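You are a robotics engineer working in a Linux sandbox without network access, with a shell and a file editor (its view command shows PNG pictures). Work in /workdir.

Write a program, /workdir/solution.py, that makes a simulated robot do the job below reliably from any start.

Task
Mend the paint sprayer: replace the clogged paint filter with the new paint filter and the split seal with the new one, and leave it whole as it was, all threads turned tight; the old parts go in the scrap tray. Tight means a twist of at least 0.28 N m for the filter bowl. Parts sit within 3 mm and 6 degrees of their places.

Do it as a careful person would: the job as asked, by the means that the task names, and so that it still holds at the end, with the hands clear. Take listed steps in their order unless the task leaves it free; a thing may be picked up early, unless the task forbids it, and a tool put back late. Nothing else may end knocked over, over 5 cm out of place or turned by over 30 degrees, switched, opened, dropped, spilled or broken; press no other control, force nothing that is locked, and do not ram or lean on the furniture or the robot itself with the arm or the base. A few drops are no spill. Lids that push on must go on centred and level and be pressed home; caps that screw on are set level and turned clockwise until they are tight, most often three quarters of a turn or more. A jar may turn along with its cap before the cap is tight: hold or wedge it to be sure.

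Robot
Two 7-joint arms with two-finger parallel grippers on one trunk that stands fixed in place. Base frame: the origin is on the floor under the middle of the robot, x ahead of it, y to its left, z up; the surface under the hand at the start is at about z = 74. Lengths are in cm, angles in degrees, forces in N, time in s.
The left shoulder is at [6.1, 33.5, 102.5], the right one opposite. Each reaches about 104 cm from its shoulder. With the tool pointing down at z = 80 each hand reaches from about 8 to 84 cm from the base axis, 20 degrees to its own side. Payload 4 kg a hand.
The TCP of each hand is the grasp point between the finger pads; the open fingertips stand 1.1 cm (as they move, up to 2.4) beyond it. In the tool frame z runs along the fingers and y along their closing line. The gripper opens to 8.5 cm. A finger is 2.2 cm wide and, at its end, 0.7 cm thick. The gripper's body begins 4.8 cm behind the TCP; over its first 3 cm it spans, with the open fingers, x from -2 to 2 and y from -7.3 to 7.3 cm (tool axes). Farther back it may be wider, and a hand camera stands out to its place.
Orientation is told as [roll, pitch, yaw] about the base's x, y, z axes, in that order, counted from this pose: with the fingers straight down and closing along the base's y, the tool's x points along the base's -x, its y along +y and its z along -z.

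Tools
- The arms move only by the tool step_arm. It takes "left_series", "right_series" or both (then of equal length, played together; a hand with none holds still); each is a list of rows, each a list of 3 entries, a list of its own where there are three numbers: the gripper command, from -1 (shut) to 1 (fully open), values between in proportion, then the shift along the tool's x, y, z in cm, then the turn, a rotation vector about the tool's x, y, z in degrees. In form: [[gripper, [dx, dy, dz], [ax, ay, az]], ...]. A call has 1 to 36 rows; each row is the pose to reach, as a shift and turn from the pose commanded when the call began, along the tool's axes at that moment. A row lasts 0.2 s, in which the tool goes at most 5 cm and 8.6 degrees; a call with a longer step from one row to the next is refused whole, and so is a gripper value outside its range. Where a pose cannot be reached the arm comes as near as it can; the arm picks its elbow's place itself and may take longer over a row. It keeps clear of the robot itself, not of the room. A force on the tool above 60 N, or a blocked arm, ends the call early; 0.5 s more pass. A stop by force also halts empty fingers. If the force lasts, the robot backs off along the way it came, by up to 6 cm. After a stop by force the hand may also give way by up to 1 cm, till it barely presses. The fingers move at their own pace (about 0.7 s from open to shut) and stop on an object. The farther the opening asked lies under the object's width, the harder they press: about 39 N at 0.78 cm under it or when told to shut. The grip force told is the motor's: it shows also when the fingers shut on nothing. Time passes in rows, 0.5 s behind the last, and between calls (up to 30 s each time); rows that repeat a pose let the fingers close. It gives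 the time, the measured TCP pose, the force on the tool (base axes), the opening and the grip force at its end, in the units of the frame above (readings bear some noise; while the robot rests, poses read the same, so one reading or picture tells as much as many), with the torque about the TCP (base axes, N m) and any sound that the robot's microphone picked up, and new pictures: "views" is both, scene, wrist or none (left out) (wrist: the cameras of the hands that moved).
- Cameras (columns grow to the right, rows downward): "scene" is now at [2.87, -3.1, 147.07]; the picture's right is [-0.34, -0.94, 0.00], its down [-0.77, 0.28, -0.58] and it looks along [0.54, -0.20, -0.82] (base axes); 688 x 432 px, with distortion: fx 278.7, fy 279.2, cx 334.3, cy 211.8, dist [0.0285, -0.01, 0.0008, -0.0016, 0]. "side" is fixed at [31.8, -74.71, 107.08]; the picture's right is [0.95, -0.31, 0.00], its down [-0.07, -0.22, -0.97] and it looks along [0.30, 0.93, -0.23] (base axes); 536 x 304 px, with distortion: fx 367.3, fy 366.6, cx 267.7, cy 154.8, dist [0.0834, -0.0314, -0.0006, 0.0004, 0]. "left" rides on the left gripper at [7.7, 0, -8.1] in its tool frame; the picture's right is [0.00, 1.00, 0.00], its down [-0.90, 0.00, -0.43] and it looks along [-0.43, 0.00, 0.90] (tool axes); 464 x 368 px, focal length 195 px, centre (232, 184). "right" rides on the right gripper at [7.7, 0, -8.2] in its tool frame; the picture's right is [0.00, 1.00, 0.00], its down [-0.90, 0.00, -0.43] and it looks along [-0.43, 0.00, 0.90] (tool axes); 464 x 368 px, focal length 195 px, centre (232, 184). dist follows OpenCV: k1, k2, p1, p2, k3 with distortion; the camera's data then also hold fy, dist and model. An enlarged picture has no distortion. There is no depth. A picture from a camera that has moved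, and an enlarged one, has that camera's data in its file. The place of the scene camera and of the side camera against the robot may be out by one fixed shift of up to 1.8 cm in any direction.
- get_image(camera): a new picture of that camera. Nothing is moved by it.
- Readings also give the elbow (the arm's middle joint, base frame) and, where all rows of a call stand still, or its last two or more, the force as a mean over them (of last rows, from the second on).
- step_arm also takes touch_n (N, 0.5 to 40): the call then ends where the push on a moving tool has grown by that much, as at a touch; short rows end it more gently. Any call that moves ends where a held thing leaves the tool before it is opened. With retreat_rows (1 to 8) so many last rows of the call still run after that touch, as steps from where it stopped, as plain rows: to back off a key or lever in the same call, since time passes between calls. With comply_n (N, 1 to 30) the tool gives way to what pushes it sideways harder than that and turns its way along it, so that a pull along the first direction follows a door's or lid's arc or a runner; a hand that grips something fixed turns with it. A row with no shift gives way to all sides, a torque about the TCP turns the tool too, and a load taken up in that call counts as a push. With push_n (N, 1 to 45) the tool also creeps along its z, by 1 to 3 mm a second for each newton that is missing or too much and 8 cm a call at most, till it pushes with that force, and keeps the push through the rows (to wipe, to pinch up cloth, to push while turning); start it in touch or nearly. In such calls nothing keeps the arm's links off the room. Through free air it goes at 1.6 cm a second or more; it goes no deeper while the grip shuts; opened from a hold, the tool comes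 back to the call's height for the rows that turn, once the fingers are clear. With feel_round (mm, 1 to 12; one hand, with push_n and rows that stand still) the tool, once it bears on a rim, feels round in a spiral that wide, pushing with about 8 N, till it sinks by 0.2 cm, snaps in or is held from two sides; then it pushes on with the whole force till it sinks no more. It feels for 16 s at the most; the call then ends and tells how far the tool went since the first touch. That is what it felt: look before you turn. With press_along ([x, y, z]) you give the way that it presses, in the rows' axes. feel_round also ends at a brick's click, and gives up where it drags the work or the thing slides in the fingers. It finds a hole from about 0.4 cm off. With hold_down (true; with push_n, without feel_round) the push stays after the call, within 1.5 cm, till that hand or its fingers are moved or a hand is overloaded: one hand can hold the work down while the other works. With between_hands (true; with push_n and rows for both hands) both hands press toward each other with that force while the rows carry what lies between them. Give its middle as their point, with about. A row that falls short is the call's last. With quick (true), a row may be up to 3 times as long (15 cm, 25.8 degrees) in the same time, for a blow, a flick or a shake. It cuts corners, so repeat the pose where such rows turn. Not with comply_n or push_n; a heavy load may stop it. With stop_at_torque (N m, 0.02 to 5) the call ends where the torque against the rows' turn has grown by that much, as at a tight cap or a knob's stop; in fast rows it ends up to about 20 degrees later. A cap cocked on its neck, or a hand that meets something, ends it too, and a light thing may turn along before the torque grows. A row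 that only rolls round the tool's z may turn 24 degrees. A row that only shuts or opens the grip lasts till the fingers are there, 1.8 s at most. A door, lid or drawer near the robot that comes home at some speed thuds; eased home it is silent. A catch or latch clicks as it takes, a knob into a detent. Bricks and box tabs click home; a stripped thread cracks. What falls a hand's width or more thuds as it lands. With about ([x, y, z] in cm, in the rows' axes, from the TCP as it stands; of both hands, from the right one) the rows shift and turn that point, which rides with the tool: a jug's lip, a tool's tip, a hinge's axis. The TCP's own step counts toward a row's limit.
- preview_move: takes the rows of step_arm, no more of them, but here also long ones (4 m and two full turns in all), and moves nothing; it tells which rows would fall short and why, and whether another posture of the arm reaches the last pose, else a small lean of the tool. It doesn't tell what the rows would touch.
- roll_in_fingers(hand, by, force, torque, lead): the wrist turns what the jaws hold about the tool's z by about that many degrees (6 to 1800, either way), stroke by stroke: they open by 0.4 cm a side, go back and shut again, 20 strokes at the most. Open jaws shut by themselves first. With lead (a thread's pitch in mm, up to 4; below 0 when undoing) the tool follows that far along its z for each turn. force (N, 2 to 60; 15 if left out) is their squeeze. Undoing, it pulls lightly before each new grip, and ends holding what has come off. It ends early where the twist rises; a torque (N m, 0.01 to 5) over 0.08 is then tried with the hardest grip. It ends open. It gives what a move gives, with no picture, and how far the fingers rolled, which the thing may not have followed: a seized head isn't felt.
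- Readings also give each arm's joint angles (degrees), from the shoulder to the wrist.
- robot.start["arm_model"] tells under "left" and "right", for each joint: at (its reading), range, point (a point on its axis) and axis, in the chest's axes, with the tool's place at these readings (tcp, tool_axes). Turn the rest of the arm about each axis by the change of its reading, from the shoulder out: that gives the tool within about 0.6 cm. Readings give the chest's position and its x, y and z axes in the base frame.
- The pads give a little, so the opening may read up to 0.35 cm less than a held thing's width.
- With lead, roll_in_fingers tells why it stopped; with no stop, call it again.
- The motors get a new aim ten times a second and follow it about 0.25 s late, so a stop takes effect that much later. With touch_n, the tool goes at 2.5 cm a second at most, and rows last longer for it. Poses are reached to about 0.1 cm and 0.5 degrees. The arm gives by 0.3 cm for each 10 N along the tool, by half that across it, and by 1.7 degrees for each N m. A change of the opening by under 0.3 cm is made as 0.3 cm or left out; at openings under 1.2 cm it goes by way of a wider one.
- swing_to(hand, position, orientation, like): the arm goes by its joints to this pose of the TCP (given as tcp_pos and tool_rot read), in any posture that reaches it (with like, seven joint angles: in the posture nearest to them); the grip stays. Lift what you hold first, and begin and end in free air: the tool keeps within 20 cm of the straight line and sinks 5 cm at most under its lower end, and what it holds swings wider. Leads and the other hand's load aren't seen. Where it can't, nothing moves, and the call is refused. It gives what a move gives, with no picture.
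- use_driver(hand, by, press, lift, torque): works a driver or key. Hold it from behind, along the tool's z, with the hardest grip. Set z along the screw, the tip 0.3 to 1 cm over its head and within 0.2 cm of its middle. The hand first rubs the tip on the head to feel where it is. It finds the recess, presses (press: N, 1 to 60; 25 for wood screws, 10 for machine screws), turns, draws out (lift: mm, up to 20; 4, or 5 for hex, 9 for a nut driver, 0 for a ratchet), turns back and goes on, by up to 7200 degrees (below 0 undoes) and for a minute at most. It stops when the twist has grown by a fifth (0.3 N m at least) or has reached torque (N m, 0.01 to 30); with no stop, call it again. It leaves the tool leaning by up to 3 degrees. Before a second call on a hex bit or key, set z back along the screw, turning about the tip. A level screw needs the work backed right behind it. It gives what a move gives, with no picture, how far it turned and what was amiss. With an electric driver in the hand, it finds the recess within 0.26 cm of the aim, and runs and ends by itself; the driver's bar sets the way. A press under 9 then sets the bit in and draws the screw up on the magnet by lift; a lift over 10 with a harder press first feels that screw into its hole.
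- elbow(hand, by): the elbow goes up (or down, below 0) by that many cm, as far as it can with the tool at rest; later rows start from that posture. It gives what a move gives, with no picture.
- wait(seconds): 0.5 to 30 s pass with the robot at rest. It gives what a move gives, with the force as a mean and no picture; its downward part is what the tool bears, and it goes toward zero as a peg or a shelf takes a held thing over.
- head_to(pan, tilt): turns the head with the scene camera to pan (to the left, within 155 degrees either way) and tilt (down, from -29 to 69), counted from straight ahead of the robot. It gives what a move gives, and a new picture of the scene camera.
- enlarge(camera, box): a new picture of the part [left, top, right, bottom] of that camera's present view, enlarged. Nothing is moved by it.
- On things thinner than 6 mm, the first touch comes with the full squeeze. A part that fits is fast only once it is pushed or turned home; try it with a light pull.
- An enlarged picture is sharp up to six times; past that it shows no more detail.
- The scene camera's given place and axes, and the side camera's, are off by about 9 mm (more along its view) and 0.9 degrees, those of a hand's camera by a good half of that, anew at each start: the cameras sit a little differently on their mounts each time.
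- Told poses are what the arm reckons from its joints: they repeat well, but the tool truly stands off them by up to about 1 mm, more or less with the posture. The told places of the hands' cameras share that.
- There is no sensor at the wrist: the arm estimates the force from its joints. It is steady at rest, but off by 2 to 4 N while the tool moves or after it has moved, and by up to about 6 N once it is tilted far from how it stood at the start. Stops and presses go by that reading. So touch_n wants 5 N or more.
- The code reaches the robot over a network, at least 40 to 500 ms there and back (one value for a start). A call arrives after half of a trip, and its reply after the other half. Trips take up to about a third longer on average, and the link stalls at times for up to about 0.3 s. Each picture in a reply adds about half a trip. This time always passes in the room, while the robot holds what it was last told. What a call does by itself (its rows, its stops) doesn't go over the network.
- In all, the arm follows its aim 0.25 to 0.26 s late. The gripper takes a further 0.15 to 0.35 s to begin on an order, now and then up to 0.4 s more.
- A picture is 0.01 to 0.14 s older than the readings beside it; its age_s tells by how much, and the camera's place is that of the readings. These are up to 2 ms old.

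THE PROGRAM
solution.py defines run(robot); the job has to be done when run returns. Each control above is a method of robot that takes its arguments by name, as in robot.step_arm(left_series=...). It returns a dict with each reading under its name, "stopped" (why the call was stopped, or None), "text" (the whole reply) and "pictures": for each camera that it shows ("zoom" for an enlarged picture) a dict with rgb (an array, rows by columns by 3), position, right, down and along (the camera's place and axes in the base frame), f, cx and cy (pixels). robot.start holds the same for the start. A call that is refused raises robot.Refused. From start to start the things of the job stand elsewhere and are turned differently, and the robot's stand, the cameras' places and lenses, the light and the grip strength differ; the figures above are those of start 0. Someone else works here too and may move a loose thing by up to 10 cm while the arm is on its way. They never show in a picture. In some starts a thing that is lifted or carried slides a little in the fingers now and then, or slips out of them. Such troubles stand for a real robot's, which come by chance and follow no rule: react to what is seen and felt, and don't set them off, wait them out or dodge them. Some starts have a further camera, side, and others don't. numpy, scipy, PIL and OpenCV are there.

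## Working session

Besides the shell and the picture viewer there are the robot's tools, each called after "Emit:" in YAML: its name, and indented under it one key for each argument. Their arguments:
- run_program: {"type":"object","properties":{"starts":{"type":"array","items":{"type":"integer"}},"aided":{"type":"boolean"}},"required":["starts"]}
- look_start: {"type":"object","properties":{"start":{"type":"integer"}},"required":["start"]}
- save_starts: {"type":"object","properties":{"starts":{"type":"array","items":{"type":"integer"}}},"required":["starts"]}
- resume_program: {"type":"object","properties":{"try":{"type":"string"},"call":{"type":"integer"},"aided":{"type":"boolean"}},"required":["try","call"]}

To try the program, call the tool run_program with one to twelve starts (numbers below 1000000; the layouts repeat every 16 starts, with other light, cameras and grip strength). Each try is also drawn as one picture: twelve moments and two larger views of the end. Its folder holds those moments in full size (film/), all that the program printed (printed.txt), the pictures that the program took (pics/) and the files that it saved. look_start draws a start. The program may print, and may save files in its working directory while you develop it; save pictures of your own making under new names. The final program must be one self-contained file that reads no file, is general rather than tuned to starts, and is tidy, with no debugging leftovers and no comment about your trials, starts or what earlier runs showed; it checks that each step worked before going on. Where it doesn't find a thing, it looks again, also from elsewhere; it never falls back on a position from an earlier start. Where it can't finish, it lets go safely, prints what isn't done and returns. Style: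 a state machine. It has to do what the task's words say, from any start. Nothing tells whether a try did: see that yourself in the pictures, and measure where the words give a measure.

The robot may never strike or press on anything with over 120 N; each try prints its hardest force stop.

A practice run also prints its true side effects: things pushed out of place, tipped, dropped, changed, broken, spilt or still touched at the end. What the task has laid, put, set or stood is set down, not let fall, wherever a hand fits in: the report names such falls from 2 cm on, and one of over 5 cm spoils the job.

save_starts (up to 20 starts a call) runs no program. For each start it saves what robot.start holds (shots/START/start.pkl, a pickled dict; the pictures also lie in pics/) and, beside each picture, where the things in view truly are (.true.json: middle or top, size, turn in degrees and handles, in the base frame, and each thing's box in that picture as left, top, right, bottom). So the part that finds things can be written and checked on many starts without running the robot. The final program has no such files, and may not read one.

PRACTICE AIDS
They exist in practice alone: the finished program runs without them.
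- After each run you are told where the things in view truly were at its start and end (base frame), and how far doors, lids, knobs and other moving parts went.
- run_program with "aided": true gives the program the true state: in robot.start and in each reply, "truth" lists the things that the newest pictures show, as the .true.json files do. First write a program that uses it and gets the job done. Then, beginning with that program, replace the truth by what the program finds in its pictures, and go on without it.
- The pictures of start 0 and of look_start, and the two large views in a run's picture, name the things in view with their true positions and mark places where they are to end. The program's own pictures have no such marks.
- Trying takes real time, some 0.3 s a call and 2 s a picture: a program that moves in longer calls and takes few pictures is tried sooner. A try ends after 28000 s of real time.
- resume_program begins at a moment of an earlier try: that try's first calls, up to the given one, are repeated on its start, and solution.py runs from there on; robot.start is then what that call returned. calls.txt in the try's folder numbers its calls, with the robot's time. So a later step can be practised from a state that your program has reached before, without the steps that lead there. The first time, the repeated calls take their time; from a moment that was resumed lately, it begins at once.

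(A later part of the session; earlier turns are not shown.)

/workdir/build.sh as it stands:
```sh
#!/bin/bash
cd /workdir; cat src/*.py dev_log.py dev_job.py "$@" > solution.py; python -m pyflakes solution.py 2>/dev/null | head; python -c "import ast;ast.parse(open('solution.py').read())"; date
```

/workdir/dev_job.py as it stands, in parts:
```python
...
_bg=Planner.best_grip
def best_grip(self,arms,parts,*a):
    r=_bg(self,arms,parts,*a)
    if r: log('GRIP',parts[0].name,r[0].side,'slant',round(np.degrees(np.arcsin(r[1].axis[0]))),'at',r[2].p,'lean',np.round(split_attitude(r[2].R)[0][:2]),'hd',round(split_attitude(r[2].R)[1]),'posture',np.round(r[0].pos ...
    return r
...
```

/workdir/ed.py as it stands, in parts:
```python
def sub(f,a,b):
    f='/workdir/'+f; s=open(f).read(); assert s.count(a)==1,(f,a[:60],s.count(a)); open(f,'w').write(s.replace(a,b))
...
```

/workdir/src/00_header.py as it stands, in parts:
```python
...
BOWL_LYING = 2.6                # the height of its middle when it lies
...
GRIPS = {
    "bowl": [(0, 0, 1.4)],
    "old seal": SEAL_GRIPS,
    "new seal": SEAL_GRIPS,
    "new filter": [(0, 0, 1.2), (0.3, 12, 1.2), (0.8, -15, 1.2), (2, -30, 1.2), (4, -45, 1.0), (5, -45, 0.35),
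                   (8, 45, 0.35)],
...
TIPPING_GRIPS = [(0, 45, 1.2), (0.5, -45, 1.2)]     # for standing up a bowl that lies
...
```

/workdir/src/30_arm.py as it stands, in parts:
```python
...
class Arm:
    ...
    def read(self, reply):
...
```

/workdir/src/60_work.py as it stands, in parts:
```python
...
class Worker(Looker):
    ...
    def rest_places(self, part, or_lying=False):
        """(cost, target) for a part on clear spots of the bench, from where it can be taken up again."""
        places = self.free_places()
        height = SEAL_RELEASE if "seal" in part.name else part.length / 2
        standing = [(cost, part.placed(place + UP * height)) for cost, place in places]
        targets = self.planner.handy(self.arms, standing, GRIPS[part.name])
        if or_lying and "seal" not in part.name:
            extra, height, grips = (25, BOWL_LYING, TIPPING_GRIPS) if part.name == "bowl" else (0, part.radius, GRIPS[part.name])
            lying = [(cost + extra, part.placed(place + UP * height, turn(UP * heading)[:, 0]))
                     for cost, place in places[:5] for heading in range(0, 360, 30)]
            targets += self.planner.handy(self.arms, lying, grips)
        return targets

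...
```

```bash
cd /workdir && cat src/70_job.py dev_job.py
```

```text
# ---------------------------------------------------------------- the job

class Job(Worker):
    """The state machine. Each state is a method that checks its own result and names the next state."""

    def __init__(self, robot):
        super().__init__(robot)
        self.gearbox = self.ring = self.rough_tray = None
        self.charted = False
        self.tight = True
        self.tries = collections.Counter()

    def run(self, state="survey"):
        while state != "end":
            self.tries[state] += 1
            if self.tries[state] > MORE_TRIES.get(state, STEP_TRIES):
                state = "give_up"
            log('STATE',state); _snap(self,state)
            try:
                state = getattr(self, state)()
            except (Setback, self.robot.Refused) as setback:
                print(f"{state}: {setback}")
                if isinstance(setback, Awkward) and state != "bring_out":
                    state = "bring_out"
                else:
                    state = "end" if state == "give_up" else "recover"
        undone = [text for _, text in self.open_steps()]
        print("Not done: " + "; ".join(undone) + "." if undone else "The sprayer is mended.")

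    def open_steps(self):
        """(state, what is amiss) for all that is still to do, in order."""
        if not self.charted:
            return [("survey", "the sprayer and its parts were not found")]
        bench = self.bench

        def scrapped(name):
            return name in bench.parts and bench.in_tray(bench.parts[name].centre)

        def fitted(name):
            return name in bench.parts and bench.at_home(bench.parts[name])

        steps = [(scrapped("old filter"), "scrap_filter", "the clogged filter is not in the tray"),
                 (scrapped("old seal"), "scrap_seal", "the split seal is not in the tray"),
                 (fitted("new seal"), "fit_seal", "the new seal is not fitted"),
                 (fitted("new filter"), "fit_filter", "the new filter is not fitted"),
                 ("bowl" in bench.parts and bench.on_neck(bench.parts["bowl"]), "put_on_bowl", "the bowl is not on"),
                 (self.tight, "tighten_bowl", "the bowl is not tight")]
        return [(state, text) for done, state, text in steps if not done]

    # -- choosing the next step

    def decide(self):
        bench = self.bench
        if not self.charted:
            return "survey"
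        if bench.missing:
            return "find_part"
        if self.handled is not None:
            return "look_over"
        if any(name not in bench.parts for name in ("bowl", "new seal", "new filter")):
            return "give_up"
        if bench.parts["bowl"].axis[2] < 0.5:
            self.handled = "bowl"
            return "bring_out"
        hopeless = [state for name, state in zip(OLD_PARTS, ("scrap_filter", "scrap_seal")) if name not in bench.parts
                    or self.tries[state] >= STEP_TRIES and not bench.on_neck(bench.parts[name])]
        steps = [state for state, _ in self.open_steps() if state not in hopeless]
        if bench.on_neck(bench.parts["bowl"]) and ("fit_seal" in steps or "fit_filter" in steps):
            return "take_off_bowl"
        return steps[0] if steps else "inspect"

    def recover(self):
        """Frees the hands, and has the part that was being handled looked for again."""
        for arm in sorted(self.arms, key=lambda arm: arm.load is None):
            self.free_hand(arm)
        if self.handled is not None:
            self.bench.doubt(self.handled)
        return "decide"

    def look_over(self):
        """After a setback, has what a falling part may have struck looked for again."""
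        bench = self.bench
        covered = "bowl" in bench.parts and bench.on_neck(bench.parts["bowl"])
        for name, part in list(bench.parts.items()):
            safe = "seal" in name or bench.in_tray(part.centre) or covered and bench.on_neck(part)
            if name != self.handled and not safe:
                bench.doubt(name)
        self.handled = None
        self.locate_tray(bench.tray)
        return "decide"

    def bring_out(self):
        """Moves a part that has fallen, or is in the way, to a clear spot."""
        part = self.bench.parts[self.handled]
        if self.bench.on_neck(part):
            raise Setback(f"the {part.name} is on the neck")
        targets = self.rest_places(part, or_lying=True)
        self.put_aside(self.take(part.name, targets, grips=SPARE_GRIPS[part.name.split()[-1]]), targets)
        return "decide"

    def find_part(self):
        name = next(iter(self.bench.missing))
        if not self.locate(name):
            print(f"The {name} does not show anywhere.")
            del self.bench.missing[name]
        return "decide"

    def give_up(self):
        """Lets go of what is held on whatever lies under it, and takes the hands away."""
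        for arm in self.arms:
            self.lower_till_borne(arm)
            self.let_go(arm)
        for arm in self.arms:
            self.free_hand(arm)
        return "end"

    # -- getting to know the bench

    def survey(self):
        """Finds the sprayer and the new seal roughly, with the head's camera."""
        for arm in self.arms:
            self.park(arm)
        for pan, tilt in (self.robot.start["head pan, tilt"], (0, 52), (25, 50), (-25, 50), (50, 50), (-50, 50)):
            scene = View(self.robot.head_to(pan=pan, tilt=tilt)["pictures"]["scene"])
            for gearbox, _ in spot_gearboxes(scene)[:3]:
                level = at_height(gearbox, BENCH_Z + PEG_SHOULDER + SEAL_THICKNESS / 2)
                close = View(enlarged(self.robot, "scene", scene, rim(level, UP, 33.0, 8)[0]))
                for ring in spot_rings(close, "new seal", level, 33.0):
                    if np.hypot(*ring.centre[:2]) < FARTHEST:
                        self.gearbox, self.ring, self.rough_tray = gearbox, ring.centre, spot_tray(scene)
                        self.bench.clear_ground()
                        self.bench.claim(np.concatenate([ball(gearbox, 5.0), ball(ring.centre, 3.0)]))
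                        return "calibrate"
        raise Setback("the sprayer and the new seal do not show")

    def calibrate(self):
        """Measures how each hand's camera sits on its mount, from views of the new seal."""
        for arm in self.arms[::-1]:
            views, marks, centre, worst = [], [], self.ring, np.inf
            for pose in self.planner.calibration_poses(arm, centre):
                self.travel(arm, pose)
                view = arm.look(ball(centre, 5.0 if views else 8.0))
                for guess in spot_rings(view, "new seal", centre, 3.0 if views else 6.0)[:1]:
                    seal, share = fit_part(view, guess, ring_edge, [1] * 5, (0.3, 0.15, 0.07, 0.04))
                    if share > 0.5:
                        views.append(view)
                        marks.append(view.project(seal.centre))
                        arm.mount, centre, worst = solve_mount(views, marks, self.ring)
            if len(views) < 4 or worst > 0.2:
                arm.mount = np.zeros(6)
                raise Setback(f"the views of the {arm.side} camera do not agree")
            arm.mount, centre = refine_mount(views, arm.mount, centre)
            log('mount',arm.side,arm.mount,centre,len(views),round(worst,3))
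            self.ring = at_height(centre, self.ring[2])
        return "chart"

    def chart(self):
        """Measures where everything stands."""
        bench = self.bench
        block = first_found(lambda view: find_block(view, self.ring), self.views(self.ring, 11.0))
        between = at_height(self.gearbox + 6.0 * unit(self.ring - self.gearbox), BENCH_Z + 12.0)
        sprayer = first_found(find_sprayer, self.views(between, 13.0, 4))
        if sprayer is None or block is None:
            raise Setback("the sprayer or the seal's block does not show")
        bench.sprayer, bench.block = sprayer, block
        bench.parts = {name: bench.home(name) for name in ("bowl", *OLD_PARTS)}
        bench.parts["new seal"] = seal_at("new seal", self.ring)
        bench.clear_ground()
        bench.claim(np.concatenate([solid.surface(20.0) for solid in bench.solids(["bench"])]))
        self.locate_tray(self.rough_tray)
        bench.front = bench.ground[:, 0].min()
        self.early_views = list(itertools.islice(self.overviews(), 4))
        spot = first_found(lambda view: self.see(view, spot_new_filter(view)), self.early_views)
        bench.doubt("new filter", *([] if spot is None else [spot.centre]))
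        self.charted = True
        return "decide"

    # -- the steps

    def take_off_bowl(self):
        bench = self.bench
        targets = self.rest_places(bench.parts["bowl"])
        raised = bench.parts["bowl"].centre[2] - bench.home("bowl").centre[2]
        arm, load = self.reach_for("bowl", targets, (BOWL_RISE, HOVER))
        self.tight = False
        self.unscrew(arm, max(raised - 0.2, 0) / THREAD_LENGTH * THREAD_DEGREES)
        arm.load = load
        self.lift(arm, BOWL_RISE - 1.0)
        self.put_aside(arm, targets)
        return "decide"

    def unscrew(self, arm, undone):
        """Undoes the bowl, already undone by so many degrees, till it follows a light pull."""
        may_be_free = undone > THREAD_DEGREES / 2
        for _ in range(8):
            if may_be_free:
                arm.set_opening(2 * CAP_RADIUS - SQUEEZE)
                pose = arm.pose
                if not arm.feel(UP * 1.2, 12.0, 0.15):
                    return
                log('still fast',arm.pose.p-pose.p,arm.force)
                arm.go([pose])
            rolled, stop = arm.roll_part(-max(THREAD_DEGREES + 40 - undone, 120))
            undone += rolled
            may_be_free = undone > THREAD_DEGREES or bool(stop)
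        arm.set_opening(FULL_OPENING)
        raise Setback("the bowl does not come off its thread")

    def scrap_filter(self):
        return self.scrap("old filter")

    def scrap_seal(self):
        return self.scrap("old seal")

    def scrap(self, name):
        arm = self.take(name, self.tray_places(name))
        pose = self.hover_over(arm, self.tray_places(name))
        tray, share = fit_level_box(arm.look(), "red", self.bench.tray, TRAY_BOX, 0.2, (0.8, 0.4, 0.2))
        log('tray',round(share,2),round(flat_distance(tray.p, self.bench.tray.p),2))
        if share < 0.68 or flat_distance(tray.p, self.bench.tray.p) > 0.8:
            self.locate_tray(self.bench.tray)
            pose = self.hover_over(arm, self.tray_places(name))
        self.lower(arm, pose, 2.5)
        self.release(arm)
        self.handled = None
        self.locate_tray(self.bench.tray)
        return "decide"

    def tray_places(self, name):
        """(cost, target) for an old part in the tray: the filter lies along a wall if a hand can lay it so."""
        tray, places = self.bench.tray, []
        for side in range(0, 360, 90):
            frame = Pose(tray.p + UP * TRAY_FLOOR, tray.R @ turn(UP * side))
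            if name == "old filter":
                places += [(0, filter_at(name, frame.to_world([-1.6, y, FILTER_RADIUS]), frame.R[:, 0]))
                           for y in (-1.3, 1.3)]
                places.append((25, filter_at(name, frame.to_world([2.0, 2.0, FILTER_LENGTH / 2]))))
            else:
                places += [(0, seal_at(name, frame.to_world([3.0, y, SEAL_RELEASE - TRAY_FLOOR]))) for y in (-1, 0, 1)]
        others = [part for part in self.bench.parts.values() if part.name != name]
        gaps = [min(other.distance(target.surface(1.0)).min() for other in others) for _, target in places]
        return [(cost + 2 * max(2.0 - gap, 0), target) for (cost, target), gap in zip(places, gaps) if gap > 0.4]

    def fit_seal(self):
        return self.fit_new("new seal", 0.09)

    def fit_filter(self):
        return self.fit_new("new filter", 0.16)

    def fit_new(self, name, tolerance):
        bench = self.bench
        arm = self.take(name, [(0, bench.home(name))])
        self.fit(arm, HOVER, tolerance)
        self.release(arm)
        self.confirm(arm, name)
        if name in bench.parts and bench.at_home(bench.parts[name]):
            bench.parts[name] = bench.home(name)
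        return "decide"

    def put_on_bowl(self):
        arm = self.take("bowl", [(0, self.bench.home("bowl", self.bench.neck(THREAD_LENGTH)))], BOWL_RISE)
        self.fit(arm, BOWL_RISE, 0.2)
        self.bench.parts["bowl"], arm.load = arm.load.carried(arm.pose), None
        return self.screw_down(arm)

    def tighten_bowl(self):
        arm, _ = self.reach_for("bowl", [(0, self.bench.home("bowl"))])
        return self.screw_down(arm)

    def screw_down(self, arm):
        """Turns the bowl till it bears the torque without turning, and looks whether it has come down to its place."""
        bench, turned, held = self.bench, 0.0, False
        while not held and turned < 2 * THREAD_DEGREES:
            rolled, stop = arm.roll_part(1800, torque=TIGHT_TORQUE if turned < 1.3 * THREAD_DEGREES else LEAST_TORQUE)
            turned += max(rolled, 100)
            held = "twist" in stop and rolled < 15
        bench.parts["bowl"] = bench.home("bowl")
        arm.set_opening(FULL_OPENING)
        arm.shift(UP * HOVER, 1.0)
        self.confirm(arm, "bowl")
        if "bowl" in bench.parts and not bench.at_home(bench.parts["bowl"]):
            print("The bowl has not come down on its thread.")
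            return "take_off_bowl"
        self.tight = held
        return "decide"

    def inspect(self):
        """A last look into the tray; then the hands go to rest."""
        self.locate_tray(self.bench.tray)
        if self.bench.missing:
            return "decide"
        for arm in self.arms:
            self.park(arm)
        return "end"


def run(robot):
    Job(robot).run()
def _tr(n):
    k={'bowl':'filter bowl','new filter':'new paint filter','old filter':'clogged paint filter','old seal':'split seal'}.get(n,n); t=DEV.truth.get(k)
    return None if t is None else (t['centre'],t['tilt'])
_bg=Planner.best_grip
def best_grip(self,arms,parts,*a):
    r=_bg(self,arms,parts,*a)
    if r: log('GRIP',parts[0].name,r[0].side,'slant',round(np.degrees(np.arcsin(r[1].axis[0]))),'at',r[2].p,'lean',np.round(split_attitude(r[2].R)[0][:2]),'hd',round(split_attitude(r[2].R)[1]),'posture',np.round(r[0].posture(r[2]),1),'risk',round(self.risk([r[2]],body_of(2*r[1].radius+FINGER_ROOM),[r[1].name]),1),'part',r[3].centre,'truth',_tr(parts[0].name))
    return r
Planner.best_grip=best_grip
_ho=Worker.hover_over
def hover_over(self,arm,*a):
    r=_ho(self,arm,*a); t=arm.load.carried(r); log('HOVER',arm.load.name,t.centre,t.axis,'lean',np.round(split_attitude(r.R)[0][:2]),'hd',round(split_attitude(r.R)[1]),'posture',np.round(arm.posture(r),1),'risk',round(self.planner.risk([r],body_of(2*arm.load.radius+FINGER_ROOM)),1),'open',arm.opening); return r
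Worker.hover_over=hover_over
_lo=Worker.lower
def lower(self,arm,*a):
    r=_lo(self,arm,*a); log('LOWER gap',round(r,2),'F',arm.force,'open',arm.opening); return r
Worker.lower=lower
def run(robot):
    try: Job(Tap(robot)).run()
    except Exception: log(traceback.format_exc()); raise

def _snap(job,state):
    if state in('decide','survey'): return
    for a in job.arms: a.robot=None
    r,job.robot=job.robot,None
    with open(f'snap_{DEV.n}_{state}.pkl','wb') as f: pickle.dump(_plain(job.__dict__),f)
    job.robot=r
    for a in job.arms: a.robot=r
def _plain(o,memo=None):
    memo={} if memo is None else memo
    if id(o) in memo: return memo[id(o)]
    if type(o).__name__ in('Pose','Box','Cylinder','Arm','Bench','Planner','View'):
        d=memo[id(o)]={'__cls':type(o).__name__}; d.update({k:({} if k=='layers' else _plain(v,memo)) for k,v in o.__dict__.items()}); return d
    if isinstance(o,dict) and type(o) is dict: return {k:_plain(v,memo) for k,v in o.items()}
    if isinstance(o,(list,tuple)): return type(o)(_plain(v,memo) for v in o)
    if isinstance(o,dict): return dict(o)
    return o
def _live(o,memo):
    if isinstance(o,dict) and '__cls' in o:
        if id(o) not in memo:
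            x=memo[id(o)]=object.__new__(globals()[o['__cls']]); x.__dict__.update({k:_live(v,memo) for k,v in o.items() if k!='__cls'})
        return memo[id(o)]
    if isinstance(o,dict): return {k:_live(v,memo) for k,v in o.items()}
    if isinstance(o,(list,tuple)): return type(o)(_live(v,memo) for v in o)
    return o
_go=Looker.travel
def travel(self,arm,goal):
    _go(self,arm,goal); m=arm.posture(arm.pose)
    if arm.joints[5]<15 or abs(m[2]-arm.roll)>35 or abs(arm.joints[4])>110: log('POSTURE',arm.side,arm.pose.p,arm.joints,np.round(m))
Looker.travel=travel
RESUME=None
def run(robot):
    try:
        if RESUME is None: job=Job(Tap(robot)); job.run()
        else:
            job=object.__new__(Job); job.__dict__.update(_live(pickle.loads(RESUME[0]),{})); job.robot=Tap(robot); DEV.n=RESUME[2]; job.tries=collections.Counter()
            for a in job.arms: a.robot=job.robot
            job.run(RESUME[1])
    except Exception: log(traceback.format_exc()); raise
```

```bash
cd /workdir && cat ed.py devlib.py mres.sh final.py && cat t29.py && cat /tmp/stop.py /tmp/stop2.py; ls /tmp/*.py
```

```text
def sub(f,a,b):
    f='/workdir/'+f; s=open(f).read(); assert s.count(a)==1,(f,a[:60],s.count(a)); open(f,'w').write(s.replace(a,b))
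def between(f,a,b,new):
    """replace from the start of a up to (not including) b"""
    f='/workdir/'+f; s=open(f).read(); assert s.count(a)==1,(f,a,s.count(a)); i=s.index(a); j=len(s) if b is None else s.index(b,i+len(a)); open(f,'w').write(s[:i]+new+s[j:])
import pickle, json, glob, os, sys, time
from PIL import Image
for _f in sorted(glob.glob('/workdir/src/*.py')): exec(compile(open(_f).read(),_f,'exec'))
np.set_printoptions(precision=2,suppress=True,linewidth=170)
def draw(img,v,P,col=(0,255,0),s=1):
    for u in v.project(P):
        if np.all(np.abs(u)<5000): cv2.circle(img,(int(round(((u[0]+.5)*s-.5)*16)),int(round(((u[1]+.5)*s-.5)*16))),10,col,-1,cv2.LINE_AA,4)
def big(v,s): return cv2.resize(v.rgb,None,fx=s,fy=s,interpolation=cv2.INTER_CUBIC)
def show(ims,cols,name='/tmp/m.png'):
    h=max(i.shape[0] for i in ims); w=max(i.shape[1] for i in ims)
    W=np.zeros((h*((len(ims)+cols-1)//cols),w*cols,3),np.uint8)
    for k,i in enumerate(ims): W[(k//cols)*h:(k//cols)*h+i.shape[0],(k%cols)*w:(k%cols)*w+i.shape[1]]=i
    cv2.imwrite(name,W[...,::-1])
def wirebox(img,v,b,col=(255,255,0),s=1):
    C=b.pose.to_world(np.array(list(itertools.product(*zip(-b.half,b.half)))))
    if (v.pose.to_local(C)[:,2]<1).any(): return
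    U=(v.project(C)+.5)*s-.5
    for i in range(8):
        for k in (1,2,4):
            if not i&k: cv2.line(img,tuple(np.round(U[i]).astype(int).tolist()),tuple(np.round(U[i|k]).astype(int).tolist()),col,1,cv2.LINE_AA)
def load(path):
    j=json.load(open(path+'.json')); j['rgb']=np.array(Image.open(path+'.png').convert('RGB'))
    for k in ('position','right','down','along'): j[k]=np.array(j[k])
    return j
def truth_of(i):
    seen={}
    for f in glob.glob(f'/workdir/shots/{i}/pics/*.true.json'):
        for t in json.load(open(f))['things']:
            if 'centre' in t: seen[t['name']]=t
    return seen

def views_of_run(d, tag=None):
    """Views of a run, rebuilt with their mounts."""
    js=[(f[:-5],json.load(open(f))) for f in sorted(glob.glob(d+'/pics/*.json')) if 'true' not in f and 'scene' not in f and 'side' not in f]
    out=[]; k=0
    for l in open(d+'/views.jsonl'):
        r=json.loads(l)
        while k<len(js) and not (np.allclose(js[k][1]['position'],r['pos'],atol=.02) and abs(js[k][1]['f']-r['f'])<.2 and not js[k][0].endswith(('000_left','000_right'))): k+=1
        if k==len(js): break
        name=js[k][0]; k+=1
        if tag and tag not in r['tag']: continue
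        v=View(load(name),np.array(r['mount'])); v.tool=Pose(*r['tool']); v.hand=hand_boxes(v.tool,r['opening']); v.blockers=list(v.hand); v.r=r; v.name=name; v.truth=r['truth']
        out.append(v)
    return out
def crop(img,u,half):
    x,y=int(u[0]),int(u[1]); p=cv2.copyMakeBorder(img,half,half,half,half,0); return p[max(y,0):max(y,0)+2*half,max(x,0):max(x,0)+2*half]
def small(im,s): return cv2.resize(im,None,fx=s,fy=s,interpolation=cv2.INTER_AREA)
RUNS=['runs/016_start4']+sorted(glob.glob('runs/017_start*'),key=lambda d:int(d.split('start')[1]))
log=print
_tr=lambda n:None
def vw(r,m):
    v=View(r['pic'],m); v.tool=Pose(r['p'],Rotation.from_euler('xyz',r['rot'],degrees=True).as_matrix()@FINGERS_DOWN); v.hand=hand_boxes(v.tool,r['w']); v.blockers=list(v.hand); return v

def _live(o,memo):
    if isinstance(o,dict) and '__cls' in o:
        if id(o) not in memo:
            x=memo[id(o)]=object.__new__(globals()[o['__cls']]); x.__dict__.update({k:_live(v,memo) for k,v in o.items() if k!='__cls'})
        return memo[id(o)]
    if isinstance(o,dict): return {k:_live(v,memo) for k,v in o.items()}
    if isinstance(o,(list,tuple)): return type(o)(_live(v,memo) for v in o)
    return o
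def snap(f):
    job=object.__new__(Job); job.__dict__.update(_live(pickle.load(open(f,'rb')),{})); return job
#!/bin/bash
# mres.sh "RUN:CALL[:state] ..." [extra files]: a build that can resume at any of these moments
cd /workdir; python - "$1" > /tmp/resume.py <<'PY'
import sys,glob,re
out=[]
for a in sys.argv[1].split():
    run,call,*st=a.split(':'); f=sorted(glob.glob(f'runs/{run}/snap_{call}_*.pkl'))[0]
    state=st[0] if st else f.split(f'snap_{call}_')[1][:-4]
    t=[float(m[1]) for l in open(f'runs/{run}/log.txt') for m in [re.match(r'\[\s*%s\s+([\d.]+)'%call,l)] if m][0]
    out.append((t,open(f,'rb').read(),state,int(call))); print('#',f,state,t,file=sys.stderr)
print('RESUMES=%r'%out)
print('''_run0=run
def run(robot):
    global RESUME
    RESUME=min(RESUMES,key=lambda r:abs(r[0]-robot.start['time']))[1:]
    _run0(robot)
''')
PY
./build.sh /tmp/resume.py "${@:2}"
import glob,re,ast,collections
s='\n\n'.join(open(f).read().strip('\n')+'\n' for f in sorted(glob.glob('/workdir/src/*.py')))
s=''.join(l for l in s.splitlines(True) if not re.match(r'\s*(if [^:]*: )?log\(',l))
a='''    def run(self, state="survey"):
        while'''
assert a in s
s=s.replace(a,'''    def run(self):
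        state = "survey"
        while''')
assert 'log(' not in s.replace('np.log(','') and '_snap' not in s and '_tr(' not in s and 'truth' not in s
t=ast.parse(s)
words=collections.Counter(re.findall(r'\w+',s))
for n in ast.walk(t):
    names=[]
    if isinstance(n,(ast.FunctionDef,ast.ClassDef)): names=[n.name]+([x.arg for x in n.args.args] if isinstance(n,ast.FunctionDef) else [])
    if isinstance(n,ast.Name) and isinstance(n.ctx,ast.Store): names=[n.id]
    if isinstance(n,ast.Attribute) and isinstance(n.ctx,ast.Store): names=[n.attr]
    for k in names:
        if words[k]<2: print('unused',k)
    if isinstance(n,ast.FunctionDef):
        loads={x.id for x in ast.walk(n) if isinstance(x,ast.Name) and isinstance(x.ctx,ast.Load)}
        for x in ast.walk(n):
            k=x.id if isinstance(x,ast.Name) and isinstance(x.ctx,ast.Store) else x.arg if isinstance(x,ast.arg) else None
            if k and k not in loads and k not in('_','self'): print('unused local',n.name,k)
for i,l in enumerate(s.splitlines(),1):
    if len(l)>120: print('long',i,len(l),l.strip()[:70])
open('/workdir/solution.py','w').write(s); print(len(s.splitlines()),'lines')
import sys
src=sys.argv[1]
exec(open('devlib.py').read().replace('/workdir/src/',f'/workdir/{src}/'))
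def F(g): return None if g is None else (g[0].side,np.round(g[1].axis,2).tolist(),round(float(g[1].centre[2]),2),np.round(split_attitude(g[2].R)[0]).tolist(),round(split_attitude(g[2].R)[1]))
for f in sorted(glob.glob('runs/031_start*/snap*scrap_filter*')):
    job=snap(f); p=job.bench.parts['old filter']; P=job.planner; t0=time.time()
    T=job.tray_places('old filter'); g=P.best_grip(job.arms,[p],GRIPS['old filter'],T,(HOVER,HOVER))
    c,pose,t=P.best_pose(g[0],g[1],T,HOVER)
    print(f[5:18],F(g),round(c,1),t.centre,round(pose.R[2,1],2),round(time.time()-t0))
for s,c,ax in ((1,None,None),(3,[61,-6.0,75.18],None),(5,[66.8,5.8,75.18],[.93,.36,0])):
    fs=sorted(glob.glob(f'runs/039_start{s}/snap*scrap_filter*'),key=lambda f:int(f.split('snap_')[1].split('_')[0]))
    job=snap(fs[1]); p=job.bench.parts['old filter']; P=job.planner; t0=time.time()
    if c: p=job.bench.parts['old filter']=p.placed(c,p.axis if ax is None else ax)
    print(s,F(P.best_grip(job.arms,[p,p.placed(p.centre,-p.axis)],GRIPS['old filter'],job.tray_places('old filter'),(HOVER,HOVER))),round(time.time()-t0))
Job.scrap_filter=lambda self:'end'
Job.scrap_seal=lambda self:'end'
/tmp/e1.py
/tmp/resume.py
/tmp/stop.py
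/tmp/stop2.py
/tmp/x.py
```

```bash
cd /workdir && cat src/50_find.py src/52_find2.py
```

```text
# ---------------------------------------------------------------- spotting the parts

def level_map(view, image, centre, half, step):
    """The image laid out on the level of centre, with the place of each cell and whether it shows."""
    ticks = np.arange(-half, half + step / 2, step)
    places = centre + np.stack(np.meshgrid(ticks, ticks, [0.0], indexing="ij"), -1)[:, :, 0]
    pixels = view.project(places)
    return sample(image, pixels), places, view.inside(pixels)


def spot_shape(view, layer, near, half, step, zones, headings=(0,)):
    """The (place, heading)s within half of near at which a level shape stands out, the best first.

    zones(x, y) gives the shape piece by piece: a mask of its inside, then masks of what lies beside it."""
    image, places, shown = level_map(view, view.layer(layer), near, half + 3, step)
    ticks = np.arange(-28, 29) * step
    grid = np.stack(np.meshgrid(ticks, ticks, [0.0], indexing="ij"), -1)[:, :, 0]

    def mean_over(mask):
        return cv2.filter2D(image, -1, (mask / mask.sum()).astype(np.float32))

    scores = []
    for heading in headings:
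        local = grid @ turn(UP * heading)
        steps = [mean_over(inside) - np.max([mean_over(mask) for mask in beside], axis=0)
                 for inside, *beside in zones(local[..., 0], local[..., 1])]
        scores.append(np.sort(steps, axis=0)[1:5].mean(0) * shown)
    score, best = np.max(scores, axis=0), np.array(headings)[np.argmax(scores, axis=0)]
    peak = (score >= cv2.dilate(score, np.ones((21, 21)))) & (score > LEAST_CONTRAST[layer])
    order = np.argsort(-score[peak])[:4]
    return list(zip(places[peak][order], best[peak][order]))


def ring_zones(x, y):
    radius, sector = np.hypot(x, y), np.floor(np.arctan2(y, x) / np.pi * 4) % 8
    return [[(radius > low) & (radius < high) & (sector == k) for low, high in ((1.55, 2.0), (0.6, 1.2), (2.35, 2.8))]
            for k in range(8)]


def bore_zones(x, y):
    radius, sector = np.hypot(x, y), np.floor(np.arctan2(y, x) / np.pi * 4) % 8
    return [[(radius > FILTER_BORE + 0.1) & (radius < FILTER_RADIUS - 0.1) & (sector == k), radius < FILTER_BORE - 0.15]
            for k in range(8)]


def bar_zones(length, width):
    def zones(x, y):
        along, across = np.abs(x) - length / 2, np.abs(y) - width / 2
        core, third = (along < -0.2) & (across < -0.2), np.floor(3 * x / length + 1.5)
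        sides = [[core & (third == k), (third == k) & (across > 0.5) & (across < 1.2) & (y * side > 0)]
                 for k in range(3) for side in (1, -1)]
        return sides + [[core & (third == k), (across < -0.2) & (along > 0.6) & (along < 1.4) & (x * (k - 1) > 0)]
                        for k in (0, 2)]
    return zones


def spot_rings(view, name, near, half):
    """Guesses for a seal that lies level, its middle at the height of near."""
    spots = spot_shape(view, PART_LAYERS[name], near + UP * SEAL_THICKNESS / 2, half, 0.16, ring_zones)
    return [seal_at(name, at_height(place, near[2])) for place, _ in spots]


def spot_new_filter(view):
    """Guesses for the new filter, standing or lying, from the blue patches of its caps."""
    patches = [patch for patch in view.patches("blue")[:5]
               if len(patch) > 0.25 * view.scale_at(view.on_level(patch[0], BENCH_Z)) ** 2]
    guesses = []
    for patch in patches:
        middle = cv2.minEnclosingCircle(cv2.convexHull(patch.astype(np.float32))[:, 0])[0]
        top = view.on_level(middle, BENCH_Z + FILTER_LENGTH)
        guesses.append(filter_at("new filter", top - UP * (FILTER_LENGTH - FILTER_CAP) / 2))
    for one, other in itertools.combinations(patches, 2):
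        a, b = (view.on_level(patch.mean(0), BENCH_Z + FILTER_RADIUS + 0.3) for patch in (one, other))
        if abs(flat_distance(a, b) - (FILTER_LENGTH - FILTER_CAP)) < 1.2:
            guesses.append(filter_at("new filter", at_height((a + b) / 2, BENCH_Z + FILTER_RADIUS), b - a))
    return guesses


def spot_bowl(view, near, half):
    """Guesses for the bowl: standing, from its round cap; lying, from its pale tube."""
    top, _ = find_disc(view, at_height(near, BENCH_Z + BOWL_LENGTH), CAP_RIMS[:2], half, 0.25)
    guesses = [bowl_at(top - UP * BOWL_LENGTH / 2)]
    for place, heading in spot_shape(view, "pale", at_height(near, BENCH_Z + BOWL_LYING), half, 0.25,
                                     bar_zones(BOWL_LENGTH - CAP_LENGTH, 2 * TUBE_RADIUS), range(0, 180, 12)):
        for way in (turn(UP * heading)[:, 0], -turn(UP * heading)[:, 0]):
            guesses.append(max((bowl_at(place + shift * way, way) for shift in np.arange(-2.4, 4.0, 0.3)),
                               key=lambda bowl: shading_of(view, bowl)))
    return guesses


def spot_part(view, name, near, half):
    """Guesses for a part that has come to rest on the bench within half of near."""
    if name == "new filter":
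        return spot_new_filter(view)
    if name == "old filter":
        spots = spot_shape(view, "pale", at_height(near, BENCH_Z + 1.5), half, 0.25,
                           bar_zones(FILTER_LENGTH, 2 * FILTER_RADIUS), range(0, 180, 12))
        tops = spot_shape(view, "pale", at_height(near, BENCH_Z + FILTER_LENGTH), half, 0.12, bore_zones)
        return ([filter_at(name, place, turn(UP * heading)[:, 0]) for place, heading in spots]
                + [filter_at(name, top - UP * FILTER_LENGTH / 2) for top, _ in tops[:2]])
    if name == "bowl":
        return spot_bowl(view, near, half)
    return spot_rings(view, name, at_height(near, BENCH_Z + 0.6), half)


# ---------------------------------------------------------------- measuring the parts

def ring_edge(eye, seal):
    return cylinder_edge(eye, seal.centre, seal.axis, SEAL_RADIUS, SEAL_OUTLINE, side_count=1)


def caps_edge(eye, part):
    """The edges of the new filter's two coloured caps."""
    parts = []
    for end in (1, -1):
        axis = end * part.axis
        inner = part.end(end) - axis * FILTER_CAP
        radius = FILTER_RADIUS if (eye - inner) @ axis > 0 else MESH_RADIUS
        points, tangents, out, _ = circle_edge(inner, axis, radius, 48)
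        parts.append((points, tangents, 0.2 * out - axis, np.sum(unit(eye - points) * out, 1) > 0.1))
        points, tangents, out, shown = cylinder_edge(eye, part.end(end) - axis * (FILTER_CAP + FILTER_BEVEL) / 2, axis,
                                                     FILTER_RADIUS, FILTER_CAP - FILTER_BEVEL, 48, 5)
        parts.append((points, tangents, out, shown & ((points - part.end(end)) @ axis > 0.02 - FILTER_CAP)))
    return join_edges(parts)


def rod_edge(eye, part):
    """The outline of the old filter."""
    return cylinder_edge(eye, part.centre, part.axis, FILTER_RADIUS - 0.02, FILTER_LENGTH - FILTER_BEVEL, 40, 24)


def bowl_edge(eye, bowl, rims):
    """These rims of the bowl, as an eye above its cap sees them."""
    parts = []
    for radius, depth in rims:
        points, tangents, out, _ = circle_edge(bowl.end(1) - depth * bowl.axis, bowl.axis, radius, 60)
        sight = unit(eye - points)
        rise, facing = sight @ bowl.axis, np.sum(sight * out, 1)
        if depth < 1.0:
            shown = (depth == 0) | (facing + rise > 0.1)
        else:
            shown = (facing > 0.03) & (radius + facing / rise * (depth - 1.8) > CAP_RADIUS - 0.05)
        parts.append((points, tangents, out, shown))
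    return join_edges(parts)


def flank_edge(eye, bowl):
    """The edges of the bowl as an eye at its side sees them."""
    parts = []
    for radius, start, end in BOWL_STEPS:
        middle = bowl.end(1) - bowl.axis * (start + end) / 2
        parts.append(side_edges(eye, middle, bowl.axis, radius, end - start, int(3 * (end - start))))
        for sign in (1, -1) if radius > TUBE_RADIUS else ():
            points, tangents, out, _ = circle_edge(middle + sign * bowl.axis * (end - start) / 2, bowl.axis, radius, 40)
            parts.append((points, tangents, out + sign * bowl.axis, np.sum(unit(eye - points) * out, 1) > 0.2))
    return join_edges(parts)


def measure_bowl(view, bowl, half, rise, tilt):
    """The bowl fitted near a guess, and the share of its rims that show.

    Its top is sought within half to the sides and rise in height; tilt is how far its axis may stray."""
    frame = frame_about(bowl.axis)

    def bowl_of(x):
        axis = turn(frame[:, :2] @ x[3:]) @ bowl.axis
        return bowl_at(x[:3] - axis * BOWL_LENGTH / 2, axis)

    def cap_of(x, _=None):
        return bowl_edge(view.pose.p, bowl_of(x), CAP_RIMS)

    def whole_of(x, _=None):
        return bowl_edge(view.pose.p, bowl_of(x), CAP_RIMS + COLLAR_RIMS)

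    numbers, spread = np.array([*bowl.end(1), 0, 0]), [half, half, rise, tilt, tilt]
    points, tangents, out, shown = cap_of(numbers)
    shifts = level_grid(half + rise, 0.08) @ frame.T
    numbers[:3] += shifts[match_edge(view, (points, tangents, out, shown & view.sees(points)), shifts, 0.06).argmax()]
    numbers, _ = fit_edges([view], "colour", cap_of, numbers, spread, (0.15, 0.1, 0.06))
    if tilt >= 1:
        leans = [np.array([*numbers[:3], *lean[:2]]) for lean in level_grid(tilt, 1.0)]
        numbers = max(leans, key=lambda x: match_edge(view, whole_of(x), np.zeros((1, 3)), 0.08)[0])
    numbers, shares = fit_edges([view], "colour", whole_of, numbers, spread, (0.12, 0.06))
    return bowl_of(numbers), shares[0]


def shading_of(view, bowl):
    """How well the shades suit the bowl: from the side, a dark cap on a pale tube; from above, an even face."""
    top, sight = bowl.end(1), unit(view.pose.p - bowl.end(1))
    if angle_between(sight, bowl.axis) < 50:
        face = np.concatenate([rim(top, bowl.axis, radius, 16)[0] for radius in (0.6, 1.2, 1.8)])
        pixels = view.project(face[view.sees(face)])
        return 1 - 2 * np.ptp(np.percentile(sample(view.layer("dark"), pixels), (10, 90))) if len(pixels) else 0
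    out = rim(top, bowl.axis, 1.0, 36)[1]
    out = out[np.argsort(-out @ sight)[:9]]
    cap, tube = (sample(view.layer("dark"), view.project([top - depth * bowl.axis + radius * out for depth in depths]))
                 for radius, depths in ((CAP_RADIUS, (0.6, 1.0, 1.4)), (TUBE_RADIUS, np.arange(2.5, 7.1, 0.5))))
    return 1.5 * np.median(cap.min(0) - tube.max(0) - tube.std(0))


def cracks_of(view, seal):
    """How clearly the three pale cracks of the old seal show; one of them may be hidden."""
    face = rim(seal.end(1), seal.axis, SEAL_RADIUS - 0.25, 120)[0]
    shade = sample(view.layer("pale"), view.project(face))
    ridge = shade - np.maximum(np.roll(shade, 4), np.roll(shade, -4))
    ridge = np.max([np.roll(ridge, k) for k in (-1, 0, 1)], axis=0)
    return np.sort(ridge.reshape(3, -1), axis=0)[1].max()


def fit_part(view, part, edge_of, spread, reaches):
    """A part fitted near a guess, and the share of its edges that show.

    spread is for its place (x, y, z), its lean and its swing to the side."""
    lean = unit(np.cross(UP, part.axis + [1e-6, 0, 0]))
    pivots = np.column_stack([lean, np.cross(part.axis, lean)])

    def part_of(x):
        return part.placed(x[:3], turn(pivots @ x[3:]) @ part.axis)

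    numbers, shares = fit_edges([view], PART_LAYERS[part.name], lambda x, _: edge_of(view.pose.p, part_of(x)),
                                [*part.centre, 0, 0], spread, reaches)
    return part_of(numbers), shares[0]


def measure_part(view, part, loose):
    """The part as it shows near a guess, and the share of its edges that show.

    Unless loose, the guess's height and lean are trusted."""
    upright = part.axis[2] > 0.5
    if part.name == "bowl" and angle_between(view.pose.p - part.end(1), part.axis) < 60:
        fits = [measure_bowl(view, part, 0.7, 0.1, 0.01)]
        fits += [measure_bowl(view, part.placed(part.centre + UP * rise, part.axis), 0.4, 0.25, 6.0)
                 for rise in ((-0.8, -0.4, 0.0, 0.4) if loose else ())]
        return max(fits, key=lambda fit: fit[1])
    edge_of = {"new filter": caps_edge, "old filter": rod_edge, "bowl": flank_edge}.get(part.name, ring_edge)
    if part.name == "bowl" and loose:
        part, _ = fit_part(view, part, edge_of, [1.0, 1.0, 0.05, 0.4, 10.0], (1.2, 0.8))
    reaches = (0.6, 0.3, 0.15, 0.08, 0.05)
    fits = [fit_part(view, part, edge_of, [0.6, 0.6, rise, lean, lean if upright else 8.0], reaches)
            for rise, lean in ([(0.6, 8.0), (0.6, 0.4)] if loose else [(0.05, 0.4)])]
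    if part.name == "old filter" and upright:
        top, score = find_disc(view, part.end(1), ((FILTER_RADIUS, 0), (FILTER_BORE, 0)), 0.6, 0.06)
        if score > 0.6:
            return part.placed(top - part.axis * FILTER_LENGTH / 2, part.axis), score
    return max(fits, key=lambda fit: fit[1])


# ---------------------------------------------------------------- the cameras and the fixtures

def solve_mount(views, marks, centre):
    """The camera's mount and the ring's middle, from the pixels at which the views show it."""
    def misses(x):
        for view in views:
            view.remount(x[:6])
        off = [(view.project(x[6:]) - mark) / view.scale_at(x[6:]) / 0.05 for view, mark in zip(views, marks)]
        return np.concatenate(off + [x[:6] / MOUNT_SPREAD, (x[6:] - centre) / [3.0, 3.0, 0.2]])

    fit = least_squares(misses, np.concatenate([np.zeros(6), centre]))
    return fit.x[:6], fit.x[6:], np.abs(misses(fit.x)[:2 * len(views)]).max() * 0.05


def refine_mount(views, mount, centre):
    """The same from the ring's whole outline."""
    def model(x, view):
        view.remount(x[:6])
        return ring_edge(view.pose.p, seal_at("new seal", x[6:]))

    numbers, _ = fit_edges(views, "orange", model, np.concatenate([mount, centre]),
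                           np.concatenate([MOUNT_SPREAD, [1.0, 1.0, 0.1]]), (0.2, 0.1, 0.05))
    return numbers[:6], numbers[6:]


def spot_gearboxes(view):
    """The middles and headings of the green patches that have the gearbox's size, the best first."""
    found, chosen = [], []
    for patch in itertools.chain(*(view.patches("green", cooling) for cooling in (0.0, 0.06, 0.12, -0.06))):
        middle, long, short, heading = footprint(view, patch, BENCH_Z + 10.5)
        filled = len(patch) / max(cv2.contourArea(cv2.convexHull(patch.astype(np.float32))), 1)
        if 7.0 < short and long < 19.0 and filled > 0.6 and np.hypot(*middle[:2]) < FARTHEST:
            found.append((abs(short - 9.5) + 6 * max(1 - filled, 0), middle, heading))
    for _, middle, heading in sorted(found, key=lambda entry: entry[0]):
        if all(flat_distance(middle, other) > 5.0 for other, _ in chosen):
            chosen.append((middle, heading))
    return chosen


def fit_level_box(view, layer, pose, corners, rounding, reaches):
    """A level box's pose fitted near a guess, and the share of its outline that the picture bears out."""
    def pose_of(x):
        return level_pose([x[0], x[1], pose.p[2]], x[2])

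    def edge_of(x, _):
        return box_edge(view.pose.p, Box("", pose_of(x), *corners), rounding)

    guess = [*pose.p[:2], heading_of(pose.R[:, 0])]
    numbers, shares = fit_edges([view], layer, edge_of, guess, [3.0, 3.0, 15.0], reaches)
    return pose_of(numbers), shares[0]


def find_disc(view, near, rims, half, step=0.12):
    """The middle of some level rims (radius, depth), sought within half of near, and how well they show."""
    edge = join_edges([circle_edge(near - UP * depth, UP, radius, 40) for radius, depth in rims])
    shifts = level_grid(half, step)
    scores = match_edge(view, edge, shifts, 0.6 * step)
    return near + shifts[scores.argmax()], scores.max()


def find_sprayer(view):
    """The pose of the sprayer, with its bowl on, from a view from above; or None."""
    corners = np.array(SPRAYER_BOXES["gearbox"])
    for middle, heading in spot_gearboxes(view)[:2]:
        found = []
        for quarter in range(4):
            R = turn(UP * (heading + 90 * quarter))
            guess = Pose(at_height(middle - R @ corners.mean(0), BENCH_Z), R)
            pose, share = fit_level_box(view, "green", guess, corners, GEARBOX_ROUNDING, (1.5, 0.7, 0.3))
            top, score = find_disc(view, pose.p + UP * (BOWL_HOME + BOWL_LENGTH), CAP_RIMS[:2], 1.2)
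            found.append((score * (share > 0.4), pose, top))
        _, pose, top = max(found, key=lambda entry: entry[0])
        bowl, share = measure_bowl(view, bowl_at(top - UP * BOWL_LENGTH / 2), 0.2, 0.1, 0.01)
        log('bowl share',round(share,2),bowl.end(1))
        if share > 0.58:
            swing = heading_of(pose.to_world(corners.mean(0)) - bowl.centre) - heading_of(corners.mean(0))
            return level_pose(at_height(bowl.centre, BENCH_Z), swing)
    return None


def find_block(view, ring):
    """The pose of the block on whose peg the ring lies, or None."""
    top = np.array([(x, y, BLOCK_BOX[1][2]) for x in np.arange(3.0, 8.6, 0.5) for y in (-2.3, -1.9, 1.9, 2.3)])
    poses = [level_pose(at_height(ring, BENCH_Z), heading) for heading in range(0, 360, 4)]
    pixels = view.project(np.array([pose.to_world(top) for pose in poses]))
    brightness = np.where(view.inside(pixels), sample(view.layer("colour")[..., 1], pixels), 0).mean(1)
    pose, share = fit_level_box(view, "colour", poses[brightness.argmax()], BLOCK_BOX, 0.05, (0.5, 0.2))
    return pose if share > 0.45 and flat_distance(pose.p, ring) < 0.8 else None


def spot_tray(view):
    """A rough pose of the red tray, or None."""
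    for patch in view.patches("red")[:3]:
        middle, long, short, heading = footprint(view, patch, BENCH_Z + TRAY_HEIGHT - 0.7)
        if 8.0 < short and 11.0 < long < 20.0:
            return level_pose(at_height(middle, BENCH_Z), heading)
    return None


def find_tray(view):
    guess = spot_tray(view)
    if guess is None:
        return None
    pose, share = fit_level_box(view, "red", guess, TRAY_BOX, 0.2, (1.5, 0.7, 0.3))
    return pose if share > 0.55 else None


def neck_edge(eye, foot, covered):
    """The rims of the neck; covered leaves out those under the seal."""
    parts = [circle_edge(foot + UP * height, UP, radius, 48) for radius, height in NECK_TOP_RIMS]
    for radius, height in () if covered else NECK_SIDE_RIMS:
        points, tangents, out, _ = circle_edge(foot + UP * height, UP, radius, 48)
        parts.append((points, tangents, out, out @ unit(at_height(eye - foot, 0)) > 0.1))
    return join_edges(parts)


def measure_neck(view, foot, covered, half=0.5):
    """The foot of the open neck, sought level within half of a guess, and how much of it shows."""
    points, tangents, out, shown = neck_edge(view.pose.p, foot, covered)
    shown = shown & view.sees(points)
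    if shown.sum() < 40:
        return foot, 0.0
    shifts = level_grid(half, 0.04)
    foot = foot + shifts[match_edge(view, (points, tangents, out, shown), shifts, 0.03).argmax()]
    numbers, shares = fit_edges([view], "colour", lambda x, _: neck_edge(view.pose.p, foot + [*x, 0], covered),
                                [0, 0], [0.1, 0.1], (0.06, 0.04))
    return foot + [*numbers, 0], shares[0]


def plain_room(view, centre, half, solids):
    """Places on the bench round centre, and how far plain bench shows round each.

    The bench's colour is taken from beside the solids that stand on it."""
    step = 0.4
    image, places, shown = level_map(view, view.layer("colour"), at_height(centre, BENCH_Z), half, step)
    shown &= view.sees(places)
    apart = np.min([solid.distance(places) for solid in solids], axis=0)
    sure = shown & (apart > 1.5) & (apart < 6.0)
    sure[sure] = in_sight(view.pose.p, places[sure], solids)
    if sure.sum() < 100:
        return places, np.zeros(shown.shape)
    light = image.mean(2)
    tint = image - light[..., None]
    grain = np.hypot(*np.gradient(cv2.GaussianBlur(light, (0, 0), 0.8)))
    plain = (shown & (np.linalg.norm(tint - np.median(tint[sure], axis=0), axis=2) < 0.1)
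             & (np.abs(light - np.median(light[sure]) - 0.05) < 0.4) & (grain < 0.05))
    plain = cv2.medianBlur(np.pad(plain, 2).astype(np.uint8), 3)
    room = cv2.distanceTransform(plain, cv2.DIST_L2, 5)[2:-2, 2:-2] * step
    _, patches = cv2.connectedComponents((room > 0.7).astype(np.uint8))
    return places, room * np.isin(patches, np.flatnonzero(np.bincount(patches[sure]) > 20))
```

```bash
cd /workdir && cat src/10_geometry.py | sed -n 1,160p; python - <<'E'
from ed import *
sub('dev_job.py','def best_grip(self,arms,parts,*a):\n    r=_bg(self,arms,parts,*a)','def best_grip(self,arms,part,*a):\n    r=_bg(self,arms,part,*a)')
s=open('/workdir/dev_job.py').read().replace('parts[0].name','part.name').replace("round(np.degrees(np.arcsin(r[1].axis[0])))","round(np.degrees(np.arctan2(r[1].axis[0],-r[1].axis[2]))),'centre',r[1].centre")
open('/workdir/dev_job.py','w').write(s)
sub('src/60_work.py','''            extra, height, grips = (25, BOWL_LYING, TIPPING_GRIPS) if part.name == "bowl" else (0, part.radius, GRIPS[part.name])
''','''            is_bowl = part.name == "bowl"
            extra, height, grips = (25, BOWL_LYING, TIPPING_GRIPS) if is_bowl else (0, part.radius, GRIPS[part.name])
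''')
E
./build.sh; nproc
```

```text
# ---------------------------------------------------------------- geometry

def unit(v):
    v = np.asarray(v, float)
    return v / np.maximum(np.linalg.norm(v, axis=-1, keepdims=True), 1e-12)


def turn(vector_deg):
    return Rotation.from_rotvec(np.asarray(vector_deg, float), degrees=True).as_matrix()


def turn_of(matrix):
    return Rotation.from_matrix(matrix).as_rotvec(degrees=True)


def angle_between(a, b):
    return float(np.degrees(np.arccos(np.clip(np.dot(unit(a), unit(b)), -1, 1))))


def least_turn(a, b):
    """The smallest rotation that takes direction a to direction b."""
    return turn(unit(np.cross(a, b)) * angle_between(a, b))


def frame_about(axis):
    """A rotation whose z is the given axis."""
    axis = unit(axis)
    if axis[2] < -0.99:
        return least_turn(-UP, axis) @ FINGERS_DOWN
    return least_turn(UP, axis)


def flat_distance(a, b):
    return float(np.hypot(a[0] - b[0], a[1] - b[1]))


def at_height(point, z):
    return np.array([point[0], point[1], z], float)


class Pose:
    """A place and an orientation."""

    def __init__(self, p, R):
        self.p, self.R = np.array(p, float), np.array(R, float)

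    def to_world(self, points):
        return np.asarray(points, float) @ self.R.T + self.p

    def to_local(self, points):
        return (np.asarray(points, float) - self.p) @ self.R

    def shifted(self, by):
        return Pose(self.p + by, self.R)

    def toward(self, other, share):
        return Pose(self.p + share * (other.p - self.p),
                    self.R @ turn(share * turn_of(self.R.T @ other.R)))

    def carrying(self, other):
        """The pose that other, given in this frame, has outside it."""
        return Pose(self.to_world(other.p), self.R @ other.R)

    def inverse(self):
        return Pose(-self.p @ self.R, self.R.T)


def level_pose(place, heading):
    return Pose(place, turn(UP * heading))


def heading_of(direction):
    return float(np.degrees(np.arctan2(direction[1], direction[0])))


def wrapped(angle):
    return (angle + 180.0) % 360.0 - 180.0


class Box:
    def __init__(self, name, pose, low, high):
        low, high = np.array(low, float), np.array(high, float)
        self.name, self.half = name, (high - low) / 2
        self.pose = Pose(pose.to_world((low + high) / 2), pose.R)

    def distance(self, points):
        over = np.abs(self.pose.to_local(points)) - self.half
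        return np.linalg.norm(np.maximum(over, 0), axis=-1) + np.minimum(over.max(-1), 0)

    def top(self):
        return self.pose.p[2] + np.abs(self.pose.R[2]) @ self.half

    def surface(self, spacing):
        ticks = [np.linspace(-h, h, int(np.ceil(2 * h / spacing)) + 1) for h in self.half]
        grid = np.array(list(itertools.product(*ticks)))
        return self.pose.to_world(grid[np.isclose(np.abs(grid), self.half).any(1)])


class Cylinder:
    def __init__(self, name, centre, axis, radius, length):
        self.name, self.centre, self.axis = name, np.array(centre, float), unit(axis)
        self.radius, self.length = radius, length

    def distance(self, points):
        offset = points - self.centre
        along = offset @ self.axis
        wide = np.sqrt(np.maximum(np.sum(offset * offset, -1) - along ** 2, 0)) - self.radius
        long = np.abs(along) - self.length / 2
        return np.hypot(np.maximum(wide, 0), np.maximum(long, 0)) + np.minimum(np.maximum(wide, long), 0)

    def top(self):
        rise = min(abs(self.axis[2]), 1.0)
        return self.centre[2] + rise * self.length / 2 + np.sqrt(1 - rise ** 2) * self.radius

    def end(self, sign):
        return self.centre + sign * self.axis * self.length / 2

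    def placed(self, centre, axis=UP):
        return Cylinder(self.name, centre, axis, self.radius, self.length)

    def carried(self, pose):
        """The cylinder, given in the pose's frame, as it stands outside it."""
        return self.placed(pose.to_world(self.centre), pose.R @ self.axis)

    def surface(self, spacing):
        levels = np.linspace(-0.5, 0.5, int(np.ceil(self.length / spacing)) + 1) * self.length
        count = max(8, int(2 * np.pi * self.radius / spacing))
        return np.concatenate([rim(self.centre + h * self.axis, self.axis, self.radius, count)[0] for h in levels])


def rim(centre, axis, radius, count=72):
    """Points of a circle, and their outward directions."""
    angles = np.linspace(0, 2 * np.pi, count, endpoint=False)
    out = np.column_stack([np.cos(angles), np.sin(angles), np.zeros(count)]) @ frame_about(axis).T
    return centre + radius * out, out


def in_sight(eye, points, solids, spare=0.35):
    """Which points the eye sees past the solids; the last bit of each ray is spared."""
    rays = points - eye
    lengths = np.linalg.norm(rays, axis=-1, keepdims=True)
    gone = np.full_like(lengths, 2.6)
    clear = np.ones(lengths.shape, bool)
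    for _ in range(70 if solids else 0):
        live = (clear & (gone < lengths - spare))[..., 0]
        if not live.any():
            break
        here = eye + rays[live] / lengths[live] * gone[live]
        room = np.min([solid.distance(here) for solid in solids], axis=0)[:, None]
        clear[live] = room > 0
        gone[live] += np.maximum(room, 0.2)
    return clear[..., 0]


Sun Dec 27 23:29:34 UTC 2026
2
```

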